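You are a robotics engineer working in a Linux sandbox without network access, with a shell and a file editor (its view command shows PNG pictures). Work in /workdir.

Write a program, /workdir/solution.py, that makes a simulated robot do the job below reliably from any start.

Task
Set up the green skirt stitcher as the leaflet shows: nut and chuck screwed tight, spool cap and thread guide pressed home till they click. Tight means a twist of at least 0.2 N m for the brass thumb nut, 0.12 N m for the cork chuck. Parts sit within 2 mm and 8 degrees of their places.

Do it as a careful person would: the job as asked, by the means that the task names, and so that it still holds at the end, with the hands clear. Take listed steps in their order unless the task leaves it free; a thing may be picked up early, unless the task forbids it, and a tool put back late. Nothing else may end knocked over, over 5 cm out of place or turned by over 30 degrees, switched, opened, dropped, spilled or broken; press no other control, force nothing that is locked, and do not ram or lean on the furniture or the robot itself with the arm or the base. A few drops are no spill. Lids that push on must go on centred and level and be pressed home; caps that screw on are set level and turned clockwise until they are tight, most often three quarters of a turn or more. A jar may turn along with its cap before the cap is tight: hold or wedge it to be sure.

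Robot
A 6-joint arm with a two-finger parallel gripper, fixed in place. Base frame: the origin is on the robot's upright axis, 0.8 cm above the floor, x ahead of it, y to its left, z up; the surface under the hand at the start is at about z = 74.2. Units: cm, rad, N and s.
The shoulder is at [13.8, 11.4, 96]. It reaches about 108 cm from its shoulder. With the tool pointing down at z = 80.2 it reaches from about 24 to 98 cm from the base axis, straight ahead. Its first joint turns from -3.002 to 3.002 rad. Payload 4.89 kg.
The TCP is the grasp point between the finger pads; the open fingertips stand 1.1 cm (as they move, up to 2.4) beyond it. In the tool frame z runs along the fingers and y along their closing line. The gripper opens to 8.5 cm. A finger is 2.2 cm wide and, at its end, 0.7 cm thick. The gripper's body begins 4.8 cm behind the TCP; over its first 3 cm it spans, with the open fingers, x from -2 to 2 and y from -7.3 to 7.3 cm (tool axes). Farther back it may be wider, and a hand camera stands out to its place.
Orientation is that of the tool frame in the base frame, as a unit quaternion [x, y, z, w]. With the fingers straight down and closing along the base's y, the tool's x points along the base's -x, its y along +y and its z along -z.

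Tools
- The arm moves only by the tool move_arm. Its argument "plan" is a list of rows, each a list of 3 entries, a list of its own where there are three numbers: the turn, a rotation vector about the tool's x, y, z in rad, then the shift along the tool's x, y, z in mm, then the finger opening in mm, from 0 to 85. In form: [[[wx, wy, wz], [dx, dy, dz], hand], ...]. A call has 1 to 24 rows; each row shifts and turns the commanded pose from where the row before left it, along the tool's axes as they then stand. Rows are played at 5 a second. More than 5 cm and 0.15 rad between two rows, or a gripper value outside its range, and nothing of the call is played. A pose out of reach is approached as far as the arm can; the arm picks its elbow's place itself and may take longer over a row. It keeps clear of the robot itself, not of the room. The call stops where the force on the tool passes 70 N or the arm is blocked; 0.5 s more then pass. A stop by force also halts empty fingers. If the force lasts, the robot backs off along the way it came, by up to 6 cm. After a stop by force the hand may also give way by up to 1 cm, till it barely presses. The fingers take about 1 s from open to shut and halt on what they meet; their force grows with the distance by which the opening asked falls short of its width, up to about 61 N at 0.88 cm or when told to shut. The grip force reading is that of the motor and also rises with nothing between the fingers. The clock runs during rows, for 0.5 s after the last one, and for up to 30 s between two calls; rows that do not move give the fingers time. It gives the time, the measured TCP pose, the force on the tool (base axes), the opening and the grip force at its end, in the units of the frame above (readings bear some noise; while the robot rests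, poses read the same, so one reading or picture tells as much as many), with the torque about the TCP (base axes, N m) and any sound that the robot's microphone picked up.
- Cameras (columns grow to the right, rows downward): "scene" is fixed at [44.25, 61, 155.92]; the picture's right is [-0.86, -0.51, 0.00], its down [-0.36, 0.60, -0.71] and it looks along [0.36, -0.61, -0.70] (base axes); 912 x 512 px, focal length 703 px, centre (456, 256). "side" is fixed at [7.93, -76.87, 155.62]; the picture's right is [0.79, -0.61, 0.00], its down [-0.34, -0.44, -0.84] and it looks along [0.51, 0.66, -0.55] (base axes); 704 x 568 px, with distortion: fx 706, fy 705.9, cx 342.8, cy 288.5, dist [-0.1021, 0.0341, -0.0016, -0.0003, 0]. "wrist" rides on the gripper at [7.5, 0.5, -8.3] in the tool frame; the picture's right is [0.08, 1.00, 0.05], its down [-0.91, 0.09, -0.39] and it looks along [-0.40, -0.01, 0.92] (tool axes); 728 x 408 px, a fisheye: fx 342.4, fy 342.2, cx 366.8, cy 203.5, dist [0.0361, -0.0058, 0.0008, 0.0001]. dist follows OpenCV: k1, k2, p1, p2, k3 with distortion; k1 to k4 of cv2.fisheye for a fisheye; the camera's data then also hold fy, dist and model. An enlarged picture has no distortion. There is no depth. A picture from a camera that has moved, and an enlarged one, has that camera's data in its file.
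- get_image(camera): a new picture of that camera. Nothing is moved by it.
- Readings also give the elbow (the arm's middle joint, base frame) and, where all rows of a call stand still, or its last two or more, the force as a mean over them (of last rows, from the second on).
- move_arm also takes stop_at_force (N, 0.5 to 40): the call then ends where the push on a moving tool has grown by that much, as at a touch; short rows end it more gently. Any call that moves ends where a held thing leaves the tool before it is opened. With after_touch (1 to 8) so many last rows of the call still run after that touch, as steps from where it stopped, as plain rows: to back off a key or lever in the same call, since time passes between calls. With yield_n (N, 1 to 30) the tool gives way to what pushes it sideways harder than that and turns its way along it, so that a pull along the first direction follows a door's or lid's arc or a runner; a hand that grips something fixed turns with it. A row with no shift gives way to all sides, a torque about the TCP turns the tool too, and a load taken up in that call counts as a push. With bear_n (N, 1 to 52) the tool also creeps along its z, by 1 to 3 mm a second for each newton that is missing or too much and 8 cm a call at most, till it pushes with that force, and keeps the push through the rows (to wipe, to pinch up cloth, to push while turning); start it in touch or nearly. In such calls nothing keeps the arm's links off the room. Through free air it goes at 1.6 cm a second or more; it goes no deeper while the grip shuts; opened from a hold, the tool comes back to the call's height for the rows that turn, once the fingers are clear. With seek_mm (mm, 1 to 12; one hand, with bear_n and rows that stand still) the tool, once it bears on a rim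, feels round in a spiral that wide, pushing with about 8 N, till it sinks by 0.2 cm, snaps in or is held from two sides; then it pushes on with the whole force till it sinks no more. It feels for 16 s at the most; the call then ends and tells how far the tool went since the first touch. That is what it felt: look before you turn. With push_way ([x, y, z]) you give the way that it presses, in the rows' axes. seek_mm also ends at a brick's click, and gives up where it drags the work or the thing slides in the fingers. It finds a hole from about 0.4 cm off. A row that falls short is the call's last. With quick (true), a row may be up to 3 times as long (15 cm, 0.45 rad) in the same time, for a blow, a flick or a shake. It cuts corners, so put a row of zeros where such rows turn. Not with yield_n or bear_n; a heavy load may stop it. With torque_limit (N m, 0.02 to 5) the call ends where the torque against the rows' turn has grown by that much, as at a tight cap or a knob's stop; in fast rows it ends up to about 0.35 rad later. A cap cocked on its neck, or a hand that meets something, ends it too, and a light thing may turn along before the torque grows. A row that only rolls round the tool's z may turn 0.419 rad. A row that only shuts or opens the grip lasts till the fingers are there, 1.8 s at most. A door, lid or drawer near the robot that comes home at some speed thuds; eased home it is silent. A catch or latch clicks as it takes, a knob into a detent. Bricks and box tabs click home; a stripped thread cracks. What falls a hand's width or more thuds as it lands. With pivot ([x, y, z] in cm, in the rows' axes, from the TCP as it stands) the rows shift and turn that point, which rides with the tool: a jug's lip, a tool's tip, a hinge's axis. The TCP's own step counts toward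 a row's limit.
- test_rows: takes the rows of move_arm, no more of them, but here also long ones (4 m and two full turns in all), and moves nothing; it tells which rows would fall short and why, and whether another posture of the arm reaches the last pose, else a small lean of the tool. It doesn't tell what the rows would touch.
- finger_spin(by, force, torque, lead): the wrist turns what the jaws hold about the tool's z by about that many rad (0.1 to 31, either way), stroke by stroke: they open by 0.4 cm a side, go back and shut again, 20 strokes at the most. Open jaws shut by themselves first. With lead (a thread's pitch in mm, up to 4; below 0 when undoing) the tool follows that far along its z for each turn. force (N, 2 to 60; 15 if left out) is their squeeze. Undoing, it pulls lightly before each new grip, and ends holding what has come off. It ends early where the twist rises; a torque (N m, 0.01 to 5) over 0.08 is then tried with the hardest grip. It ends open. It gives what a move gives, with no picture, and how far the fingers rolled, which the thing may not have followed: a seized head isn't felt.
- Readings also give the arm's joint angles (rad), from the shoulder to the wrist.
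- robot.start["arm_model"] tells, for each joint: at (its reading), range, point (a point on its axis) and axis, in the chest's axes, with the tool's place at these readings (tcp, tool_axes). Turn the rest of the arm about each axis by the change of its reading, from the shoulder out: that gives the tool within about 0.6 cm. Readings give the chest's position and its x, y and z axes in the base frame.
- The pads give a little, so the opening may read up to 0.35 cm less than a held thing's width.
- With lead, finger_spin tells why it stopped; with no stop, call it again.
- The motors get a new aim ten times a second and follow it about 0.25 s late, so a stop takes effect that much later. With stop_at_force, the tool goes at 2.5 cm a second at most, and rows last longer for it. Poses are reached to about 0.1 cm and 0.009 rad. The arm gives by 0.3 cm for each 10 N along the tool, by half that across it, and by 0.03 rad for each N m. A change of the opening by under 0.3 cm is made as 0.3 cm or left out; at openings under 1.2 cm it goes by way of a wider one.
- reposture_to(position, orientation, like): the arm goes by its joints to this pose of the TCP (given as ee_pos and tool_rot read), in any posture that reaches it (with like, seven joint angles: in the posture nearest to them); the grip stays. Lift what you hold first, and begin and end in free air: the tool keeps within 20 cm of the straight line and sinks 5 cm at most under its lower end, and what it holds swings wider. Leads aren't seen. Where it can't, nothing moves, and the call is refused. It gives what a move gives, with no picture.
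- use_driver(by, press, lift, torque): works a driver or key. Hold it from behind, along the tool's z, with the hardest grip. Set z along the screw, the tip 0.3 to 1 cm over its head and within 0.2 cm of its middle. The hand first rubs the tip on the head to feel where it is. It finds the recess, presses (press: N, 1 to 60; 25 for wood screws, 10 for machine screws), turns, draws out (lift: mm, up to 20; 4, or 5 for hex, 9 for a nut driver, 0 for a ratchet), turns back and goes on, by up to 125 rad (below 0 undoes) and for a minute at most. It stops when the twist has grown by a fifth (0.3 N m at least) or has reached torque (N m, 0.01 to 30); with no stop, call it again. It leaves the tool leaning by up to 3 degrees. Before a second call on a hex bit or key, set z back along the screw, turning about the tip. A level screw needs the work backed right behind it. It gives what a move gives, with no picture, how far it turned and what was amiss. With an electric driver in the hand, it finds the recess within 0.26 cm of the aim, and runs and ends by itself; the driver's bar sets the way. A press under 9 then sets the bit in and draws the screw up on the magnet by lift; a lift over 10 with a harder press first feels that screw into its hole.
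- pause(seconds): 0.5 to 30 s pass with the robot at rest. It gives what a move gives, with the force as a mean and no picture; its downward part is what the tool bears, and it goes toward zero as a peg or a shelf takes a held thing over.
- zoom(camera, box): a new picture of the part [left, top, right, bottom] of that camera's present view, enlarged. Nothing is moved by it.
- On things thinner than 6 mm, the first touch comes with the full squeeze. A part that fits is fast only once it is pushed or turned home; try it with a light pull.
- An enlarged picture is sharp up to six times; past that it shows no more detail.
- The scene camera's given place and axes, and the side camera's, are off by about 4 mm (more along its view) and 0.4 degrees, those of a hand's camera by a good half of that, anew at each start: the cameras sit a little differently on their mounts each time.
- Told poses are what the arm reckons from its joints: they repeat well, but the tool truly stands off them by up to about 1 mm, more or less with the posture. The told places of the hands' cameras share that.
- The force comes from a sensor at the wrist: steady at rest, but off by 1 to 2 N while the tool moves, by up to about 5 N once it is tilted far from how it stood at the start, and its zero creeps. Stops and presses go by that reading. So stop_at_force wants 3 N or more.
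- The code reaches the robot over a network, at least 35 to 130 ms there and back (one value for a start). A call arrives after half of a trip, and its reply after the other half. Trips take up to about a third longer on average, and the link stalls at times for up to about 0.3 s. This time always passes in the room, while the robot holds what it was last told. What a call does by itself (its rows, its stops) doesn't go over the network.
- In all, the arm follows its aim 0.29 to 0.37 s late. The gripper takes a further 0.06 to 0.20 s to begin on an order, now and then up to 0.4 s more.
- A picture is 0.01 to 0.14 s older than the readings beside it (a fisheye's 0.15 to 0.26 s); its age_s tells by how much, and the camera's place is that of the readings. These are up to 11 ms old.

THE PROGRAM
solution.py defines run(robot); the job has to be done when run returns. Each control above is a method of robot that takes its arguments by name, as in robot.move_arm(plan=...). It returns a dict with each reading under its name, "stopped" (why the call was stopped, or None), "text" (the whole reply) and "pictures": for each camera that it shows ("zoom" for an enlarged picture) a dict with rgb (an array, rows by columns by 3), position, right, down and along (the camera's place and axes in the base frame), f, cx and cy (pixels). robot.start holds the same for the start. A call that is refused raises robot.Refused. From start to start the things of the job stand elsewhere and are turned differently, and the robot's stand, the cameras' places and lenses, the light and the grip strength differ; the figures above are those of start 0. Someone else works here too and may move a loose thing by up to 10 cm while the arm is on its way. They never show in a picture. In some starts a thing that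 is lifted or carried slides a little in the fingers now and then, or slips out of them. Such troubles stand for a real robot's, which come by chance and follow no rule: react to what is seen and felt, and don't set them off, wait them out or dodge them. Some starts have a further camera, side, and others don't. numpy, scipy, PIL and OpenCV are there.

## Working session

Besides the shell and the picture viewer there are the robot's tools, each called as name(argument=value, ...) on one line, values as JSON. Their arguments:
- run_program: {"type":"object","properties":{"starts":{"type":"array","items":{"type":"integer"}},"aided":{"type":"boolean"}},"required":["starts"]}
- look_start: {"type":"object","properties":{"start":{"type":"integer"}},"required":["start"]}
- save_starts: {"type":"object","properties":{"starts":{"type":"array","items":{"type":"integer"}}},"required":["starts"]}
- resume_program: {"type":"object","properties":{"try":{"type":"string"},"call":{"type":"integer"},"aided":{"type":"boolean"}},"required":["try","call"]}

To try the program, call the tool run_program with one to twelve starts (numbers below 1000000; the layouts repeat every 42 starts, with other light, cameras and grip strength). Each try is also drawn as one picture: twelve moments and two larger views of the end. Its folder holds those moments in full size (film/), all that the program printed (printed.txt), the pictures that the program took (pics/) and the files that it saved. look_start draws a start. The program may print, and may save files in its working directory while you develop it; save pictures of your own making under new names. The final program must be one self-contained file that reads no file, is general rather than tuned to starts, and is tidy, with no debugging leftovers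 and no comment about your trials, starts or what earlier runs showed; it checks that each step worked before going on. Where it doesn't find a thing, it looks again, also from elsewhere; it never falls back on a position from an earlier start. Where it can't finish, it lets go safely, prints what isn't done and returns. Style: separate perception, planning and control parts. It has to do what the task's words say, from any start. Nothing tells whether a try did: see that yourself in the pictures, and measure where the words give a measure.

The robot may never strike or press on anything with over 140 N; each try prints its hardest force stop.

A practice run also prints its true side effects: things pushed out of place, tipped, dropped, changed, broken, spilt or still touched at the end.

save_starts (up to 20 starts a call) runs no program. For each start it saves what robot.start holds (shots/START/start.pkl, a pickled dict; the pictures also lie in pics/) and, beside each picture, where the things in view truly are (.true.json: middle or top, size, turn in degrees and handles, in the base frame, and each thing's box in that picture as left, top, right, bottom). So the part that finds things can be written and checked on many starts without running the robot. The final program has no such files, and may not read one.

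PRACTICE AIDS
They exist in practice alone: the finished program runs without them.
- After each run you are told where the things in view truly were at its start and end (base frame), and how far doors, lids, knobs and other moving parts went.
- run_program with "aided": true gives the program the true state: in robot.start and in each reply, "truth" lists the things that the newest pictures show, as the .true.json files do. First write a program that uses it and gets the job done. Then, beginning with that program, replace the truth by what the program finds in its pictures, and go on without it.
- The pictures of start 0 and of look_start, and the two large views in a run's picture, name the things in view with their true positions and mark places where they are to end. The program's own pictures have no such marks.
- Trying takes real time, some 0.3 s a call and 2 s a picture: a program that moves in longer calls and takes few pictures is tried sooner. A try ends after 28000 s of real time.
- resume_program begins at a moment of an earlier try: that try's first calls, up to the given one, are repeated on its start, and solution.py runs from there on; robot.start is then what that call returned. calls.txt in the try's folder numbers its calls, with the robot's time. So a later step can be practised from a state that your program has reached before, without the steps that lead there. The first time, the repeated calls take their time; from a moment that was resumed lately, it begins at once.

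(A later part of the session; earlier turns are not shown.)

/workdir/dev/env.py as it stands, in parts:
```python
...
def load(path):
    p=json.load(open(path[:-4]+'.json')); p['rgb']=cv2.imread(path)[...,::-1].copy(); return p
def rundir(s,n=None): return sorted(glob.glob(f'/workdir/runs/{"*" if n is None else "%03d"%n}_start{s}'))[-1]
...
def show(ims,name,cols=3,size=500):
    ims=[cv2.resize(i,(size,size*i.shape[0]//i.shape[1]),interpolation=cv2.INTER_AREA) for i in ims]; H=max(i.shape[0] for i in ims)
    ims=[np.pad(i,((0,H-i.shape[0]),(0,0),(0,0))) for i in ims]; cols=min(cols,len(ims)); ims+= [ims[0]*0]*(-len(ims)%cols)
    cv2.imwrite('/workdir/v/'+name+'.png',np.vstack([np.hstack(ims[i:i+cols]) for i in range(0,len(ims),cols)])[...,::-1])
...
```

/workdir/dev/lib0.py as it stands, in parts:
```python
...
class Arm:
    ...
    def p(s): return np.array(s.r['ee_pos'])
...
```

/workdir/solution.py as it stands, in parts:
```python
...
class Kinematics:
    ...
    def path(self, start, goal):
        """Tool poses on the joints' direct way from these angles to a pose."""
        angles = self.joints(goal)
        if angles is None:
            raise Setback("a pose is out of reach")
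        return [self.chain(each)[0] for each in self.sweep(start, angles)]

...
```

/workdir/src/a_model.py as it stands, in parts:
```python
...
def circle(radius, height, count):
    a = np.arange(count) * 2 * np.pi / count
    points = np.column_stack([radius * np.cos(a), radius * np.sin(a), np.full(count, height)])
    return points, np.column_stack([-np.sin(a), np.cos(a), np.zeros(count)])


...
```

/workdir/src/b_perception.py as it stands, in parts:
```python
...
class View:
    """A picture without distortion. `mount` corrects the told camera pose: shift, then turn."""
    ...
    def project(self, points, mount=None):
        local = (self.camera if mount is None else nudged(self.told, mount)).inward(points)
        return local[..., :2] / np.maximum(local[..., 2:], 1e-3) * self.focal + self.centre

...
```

View /workdir/v/lf.png

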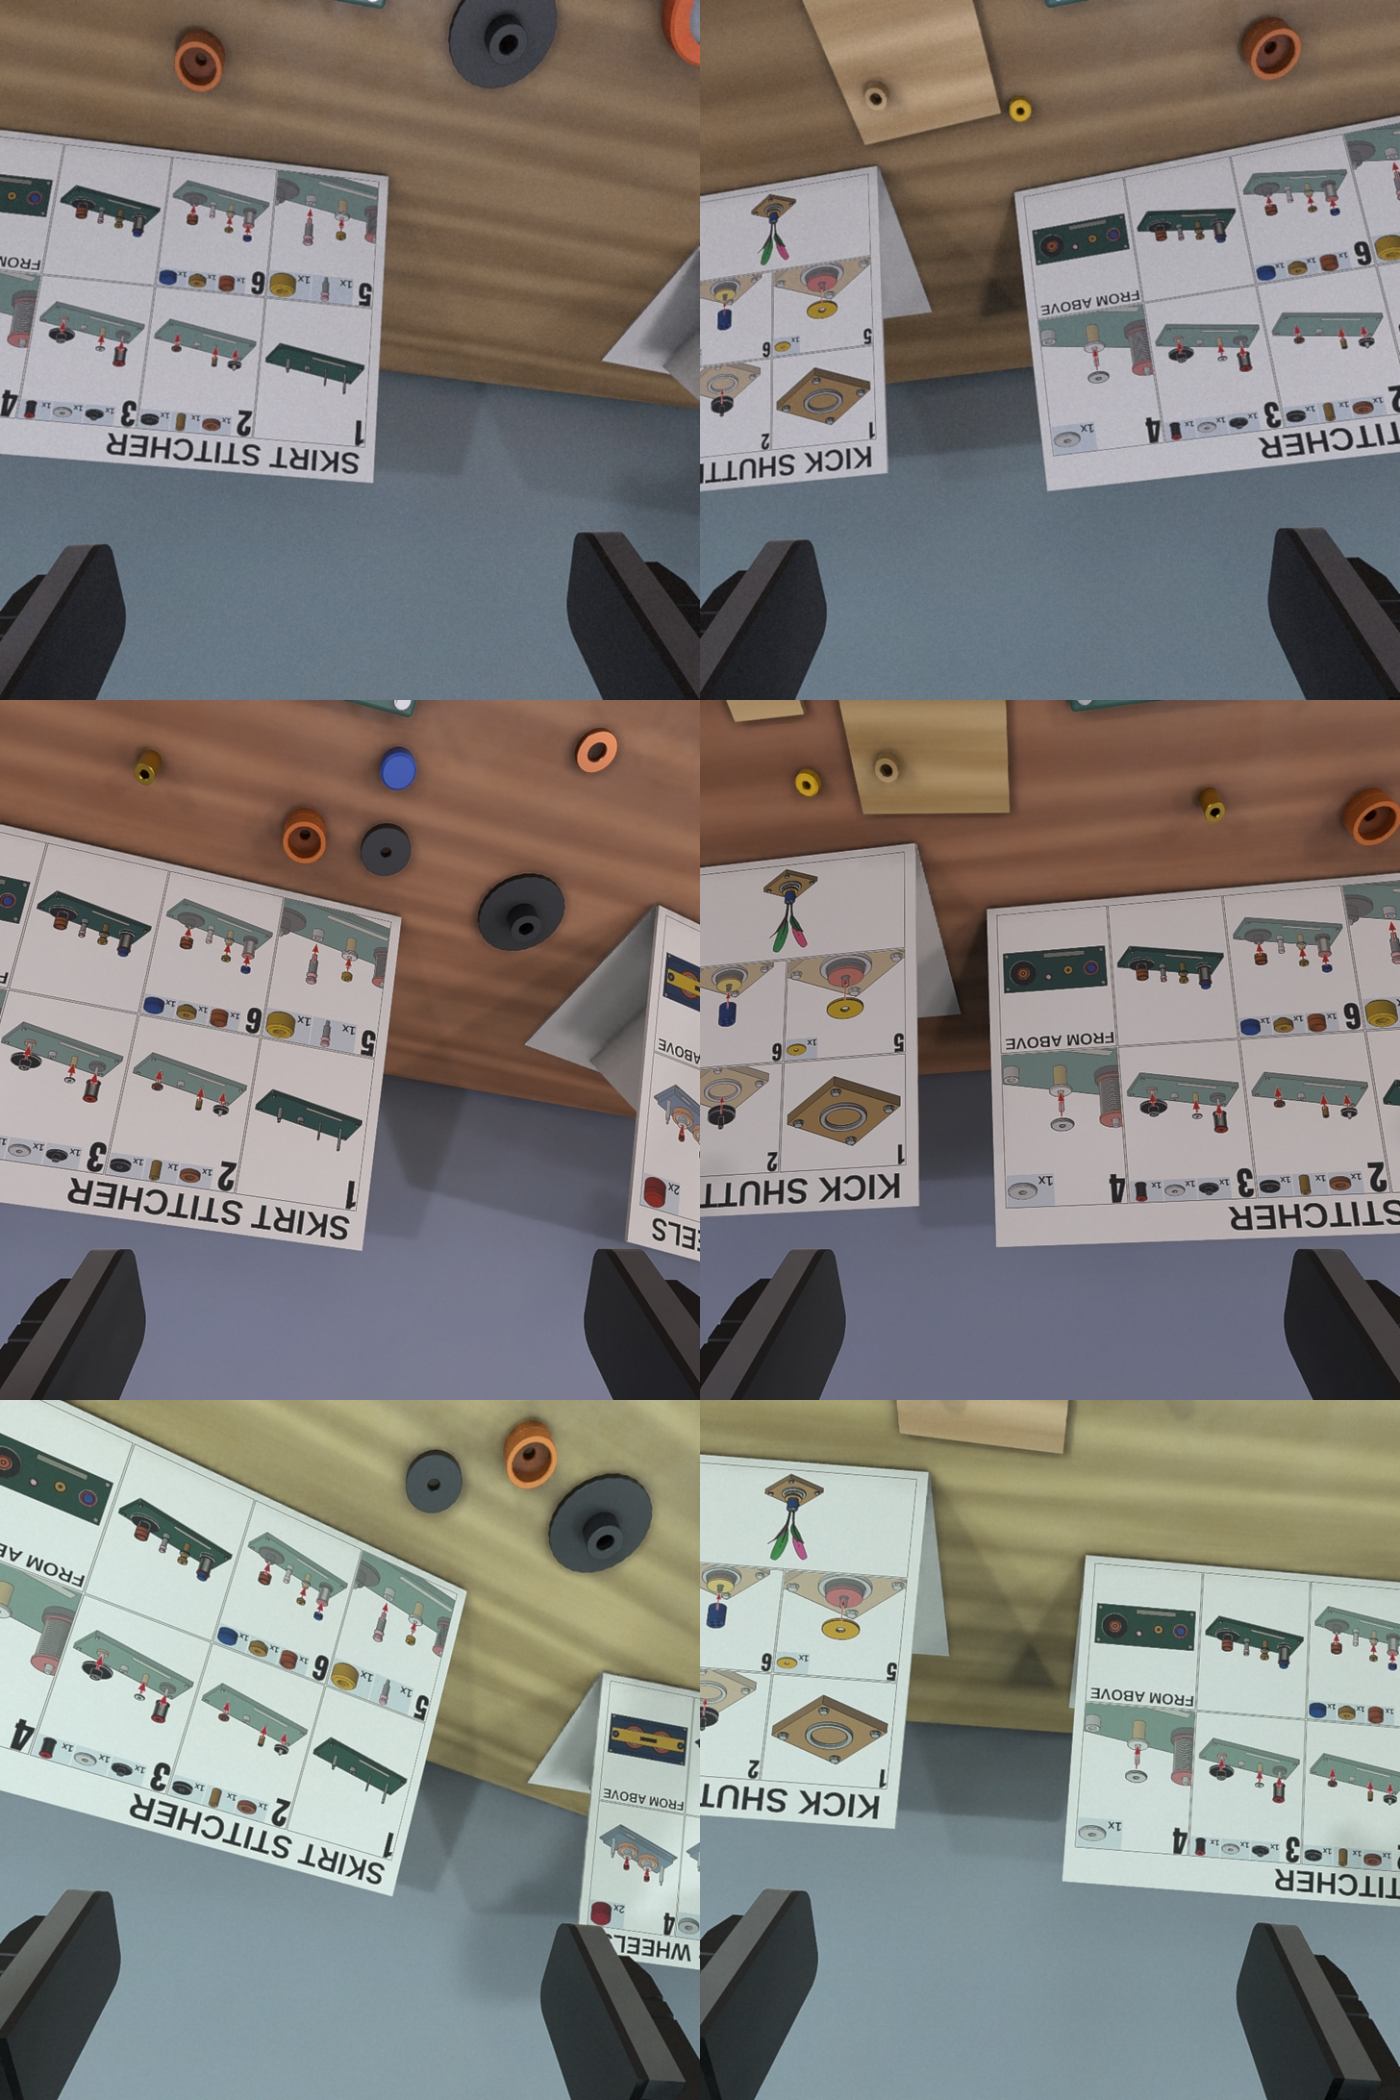

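```bash
cd /workdir/dev && export OMP_NUM_THREADS=1 && cat > /tmp/lf.py <<'EOF'
import sys; sys.path.insert(0,'/workdir/dev')
from env import *
def z(s,i):
    f=sorted(glob.glob(rundir(s,37)+'/pics/*_zoom.png'),key=lambda f:int(os.path.basename(f).split('_')[0])); return load(f[i])['rgb']
show([z(s,12)[::-1,::-1].copy() for s in range(35,42)],'lf',cols=3,size=620)
ends=[cv2.imread(rundir(s,37)+'/film.png')[620:980,640:,::-1].copy() for s in range(32,42)]
show(ends,'ends',cols=3,size=640)
EOF
python /tmp/lf.py; cd /workdir; md5sum solution.py runs/037_start32/solution.py
```

```text
bd3f66c525684a62e65652eb6243e9bf  solution.py
bd3f66c525684a62e65652eb6243e9bf  runs/037_start32/solution.py
```

View /workdir/v/lf.png

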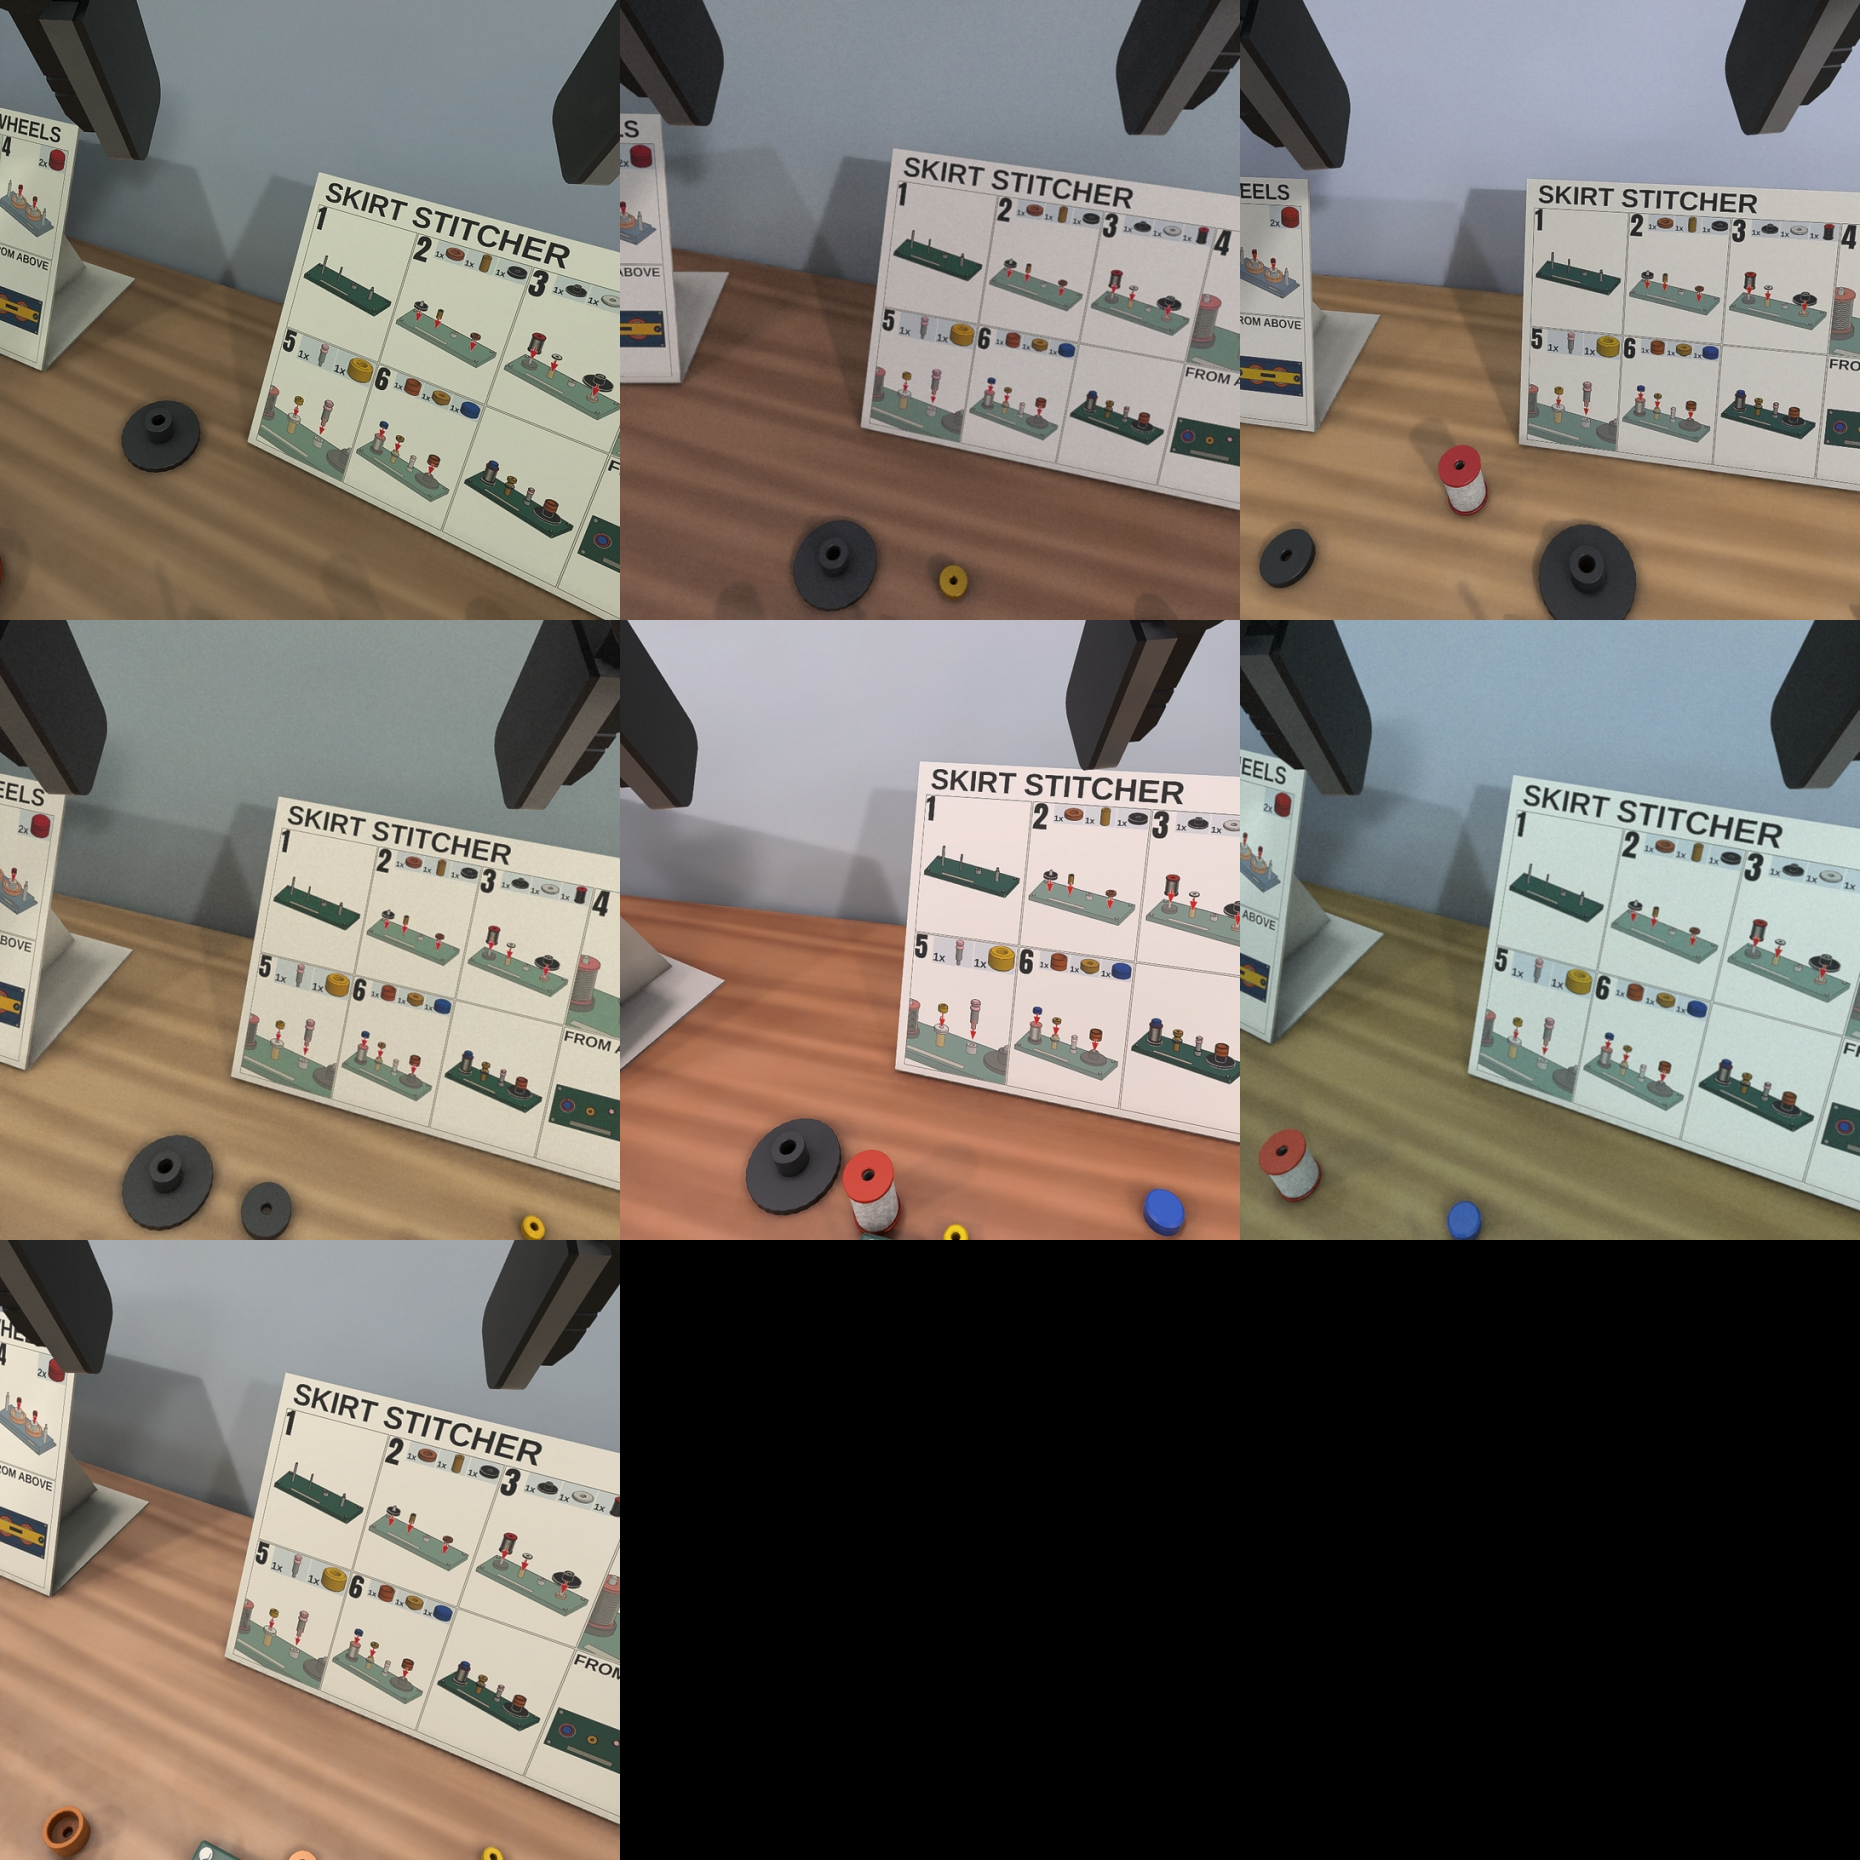

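View /workdir/v/ends.png

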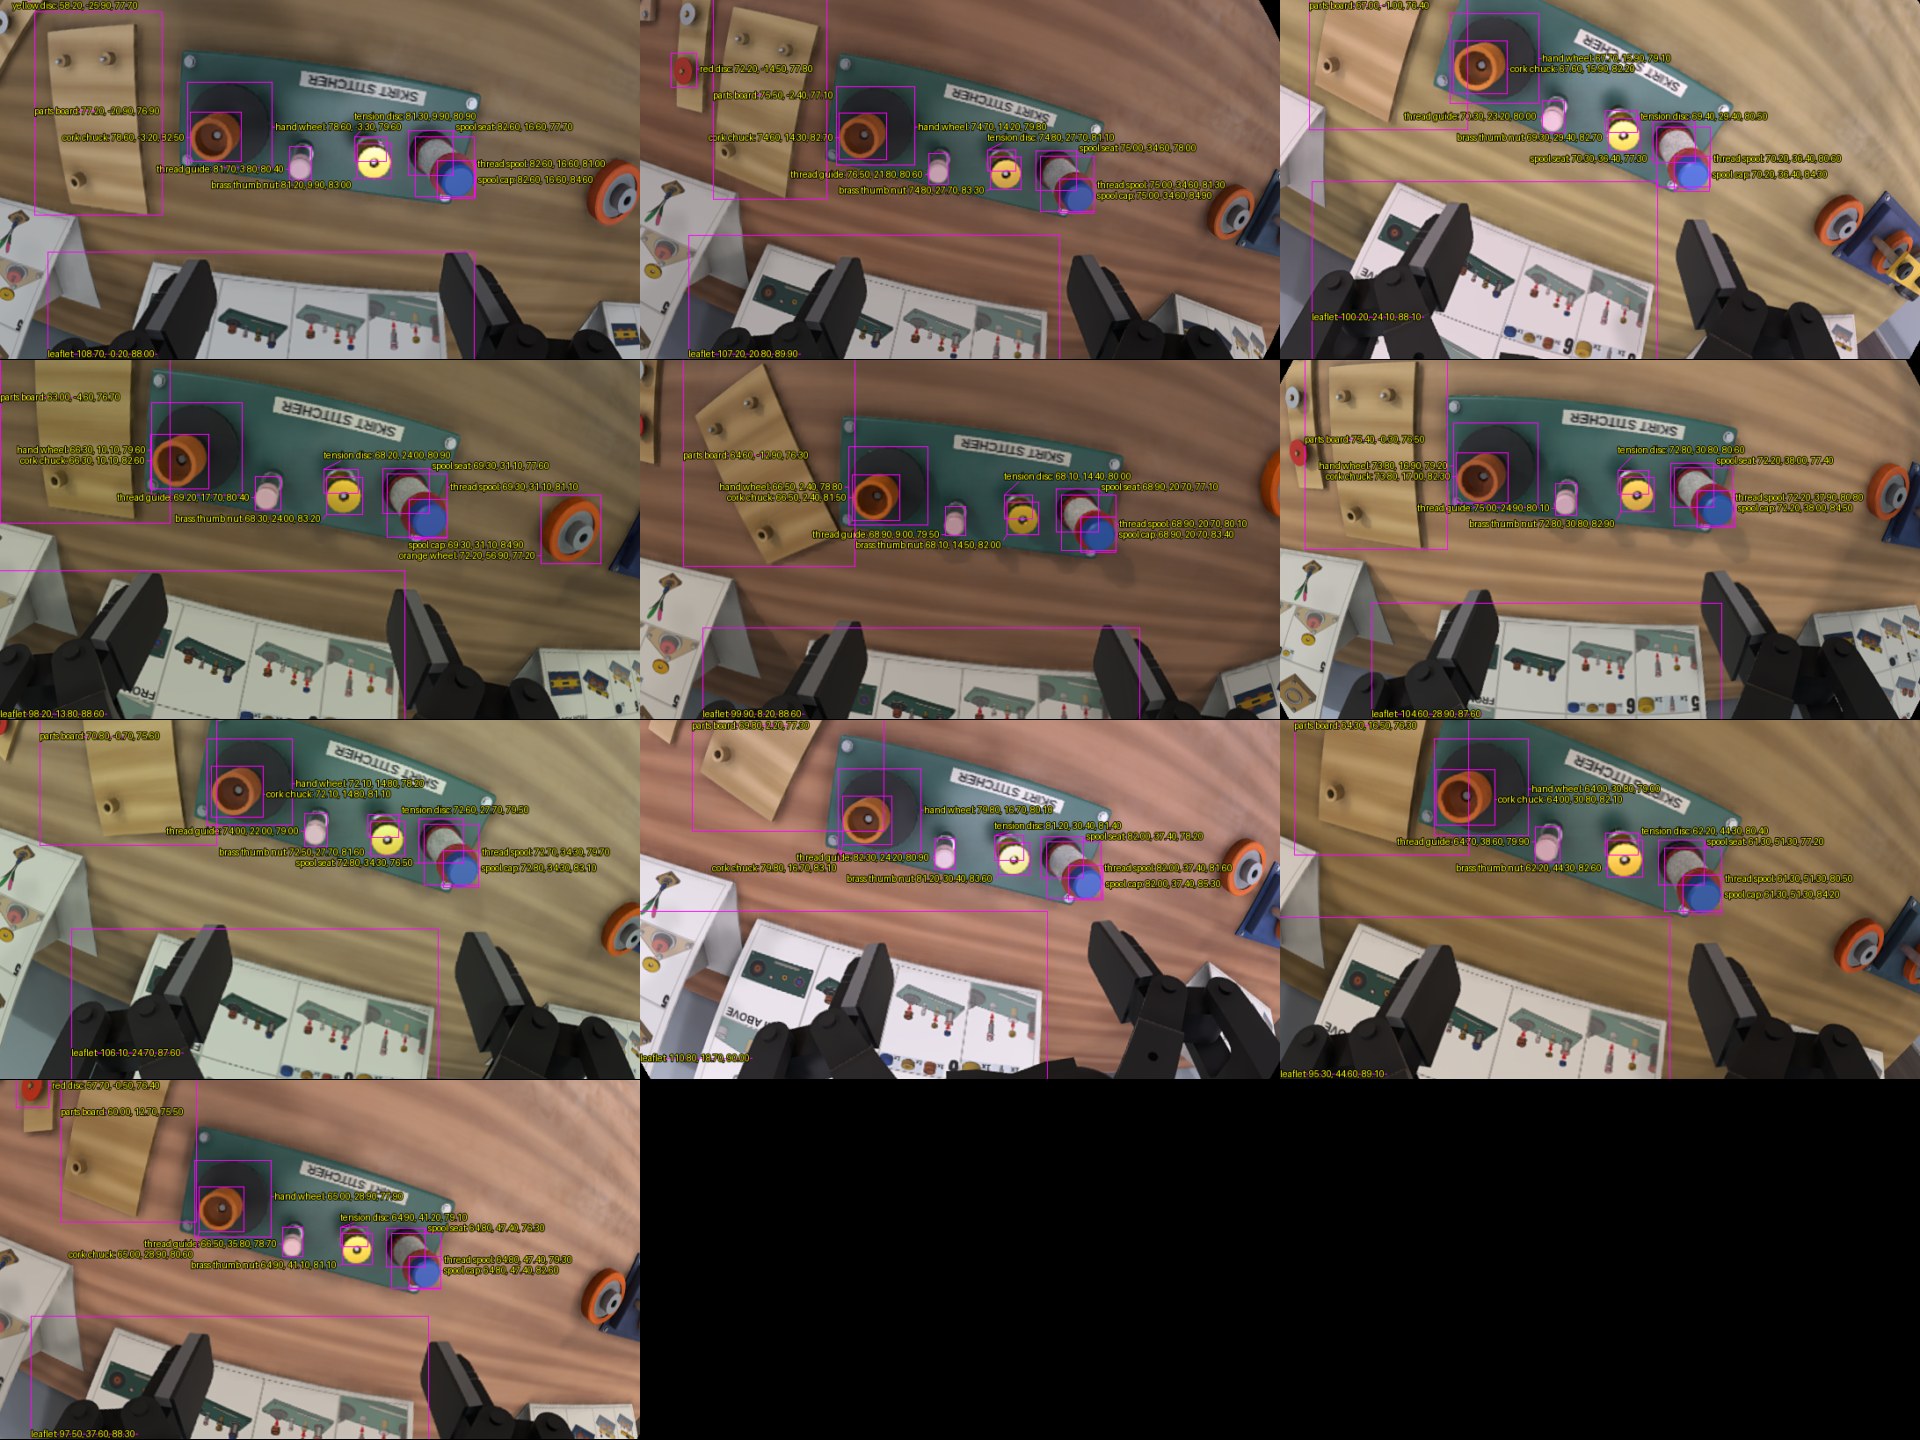

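```bash
cd /workdir/dev && export OMP_NUM_THREADS=1 && cat > /tmp/p.py <<'EOF'
import sys; sys.path.insert(0,'/workdir/dev')
from env import *
f=sorted(glob.glob(rundir(37,37)+'/pics/*_zoom.png'),key=lambda f:int(os.path.basename(f).split('_')[0]))
ims=[]
for i in range(51,63):
    v=View(load(f[i])); im=v.rgb.copy(); p=v.project(np.array([[53.9,17.8,76.7]]))[0]
    if np.abs(p).max()<5000: cv2.circle(im,(int(p[0]),int(p[1])),40,(0,255,0),3)
    cv2.putText(im,str(i),(10,60),0,2,(255,255,255),4); ims.append(im)
show(ims,'p37',cols=4,size=360)
EOF
python /tmp/p.py; cd /workdir; grep -l "Not done" runs/*/printed.txt
```

```text
runs/017_start10/printed.txt
runs/017_start6/printed.txt
runs/017_start7/printed.txt
runs/020_start11/printed.txt
runs/020_start18/printed.txt
runs/025_start45/printed.txt
runs/025_start50/printed.txt
runs/025_start55/printed.txt
runs/025_start60/printed.txt
runs/026_start55/printed.txt
runs/026_start60/printed.txt
runs/031_start29/printed.txt
runs/033_start21004/printed.txt
runs/033_start29/printed.txt
runs/033_start4200/printed.txt
runs/034_start29/printed.txt
runs/034_start4200/printed.txt
```

View /workdir/v/p37.png

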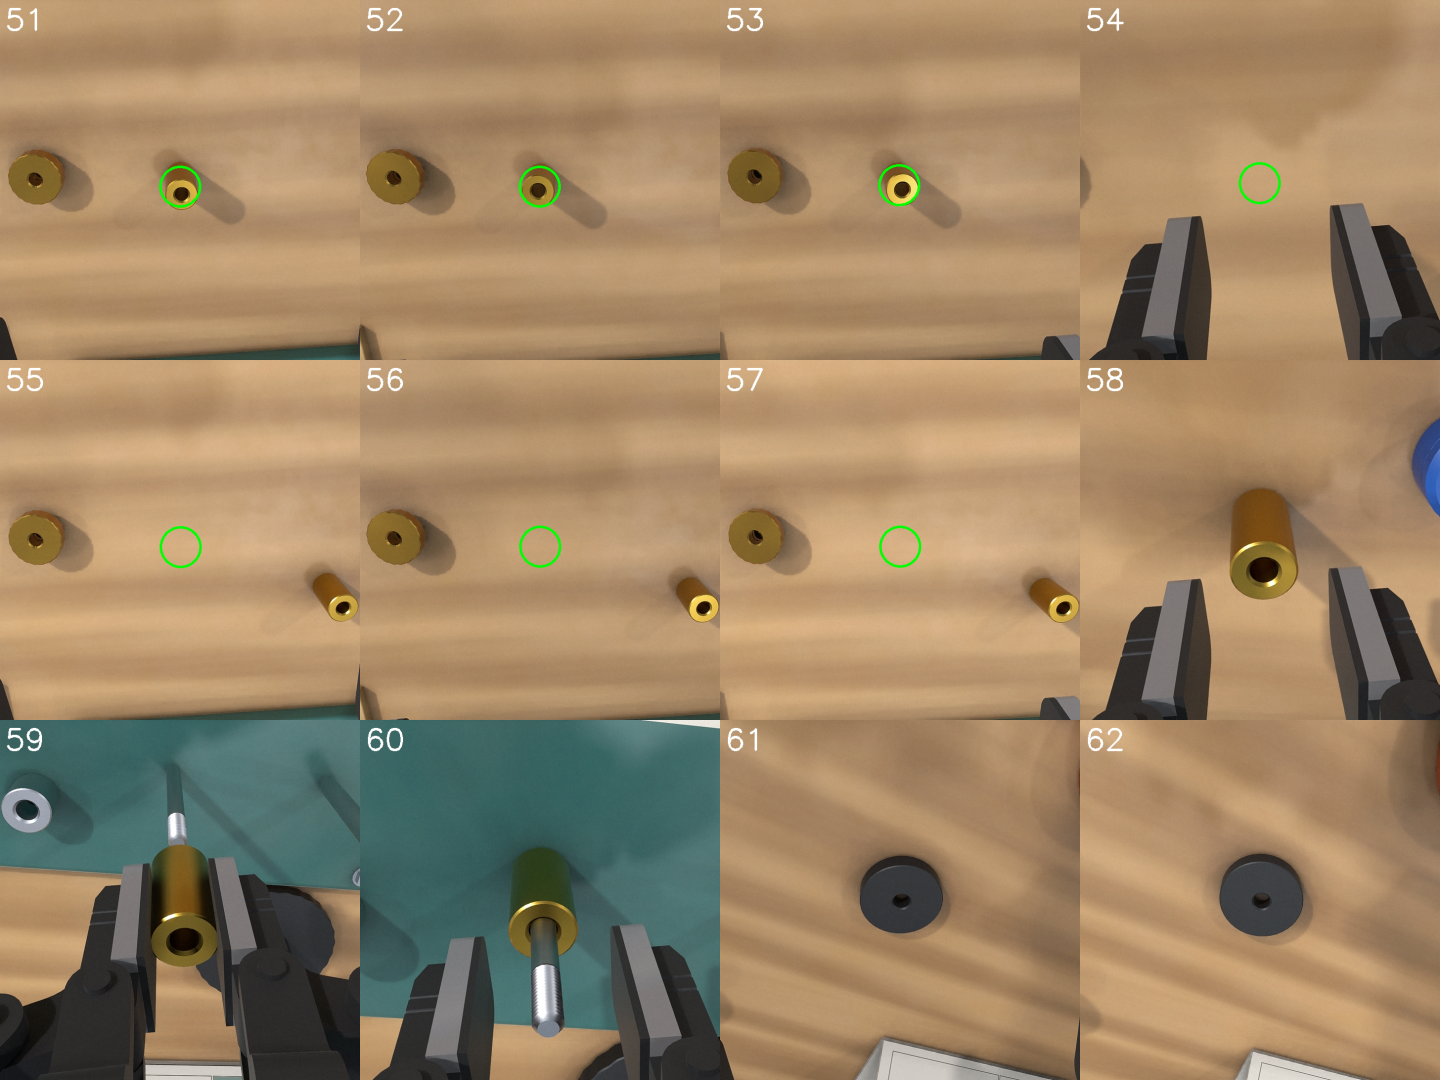

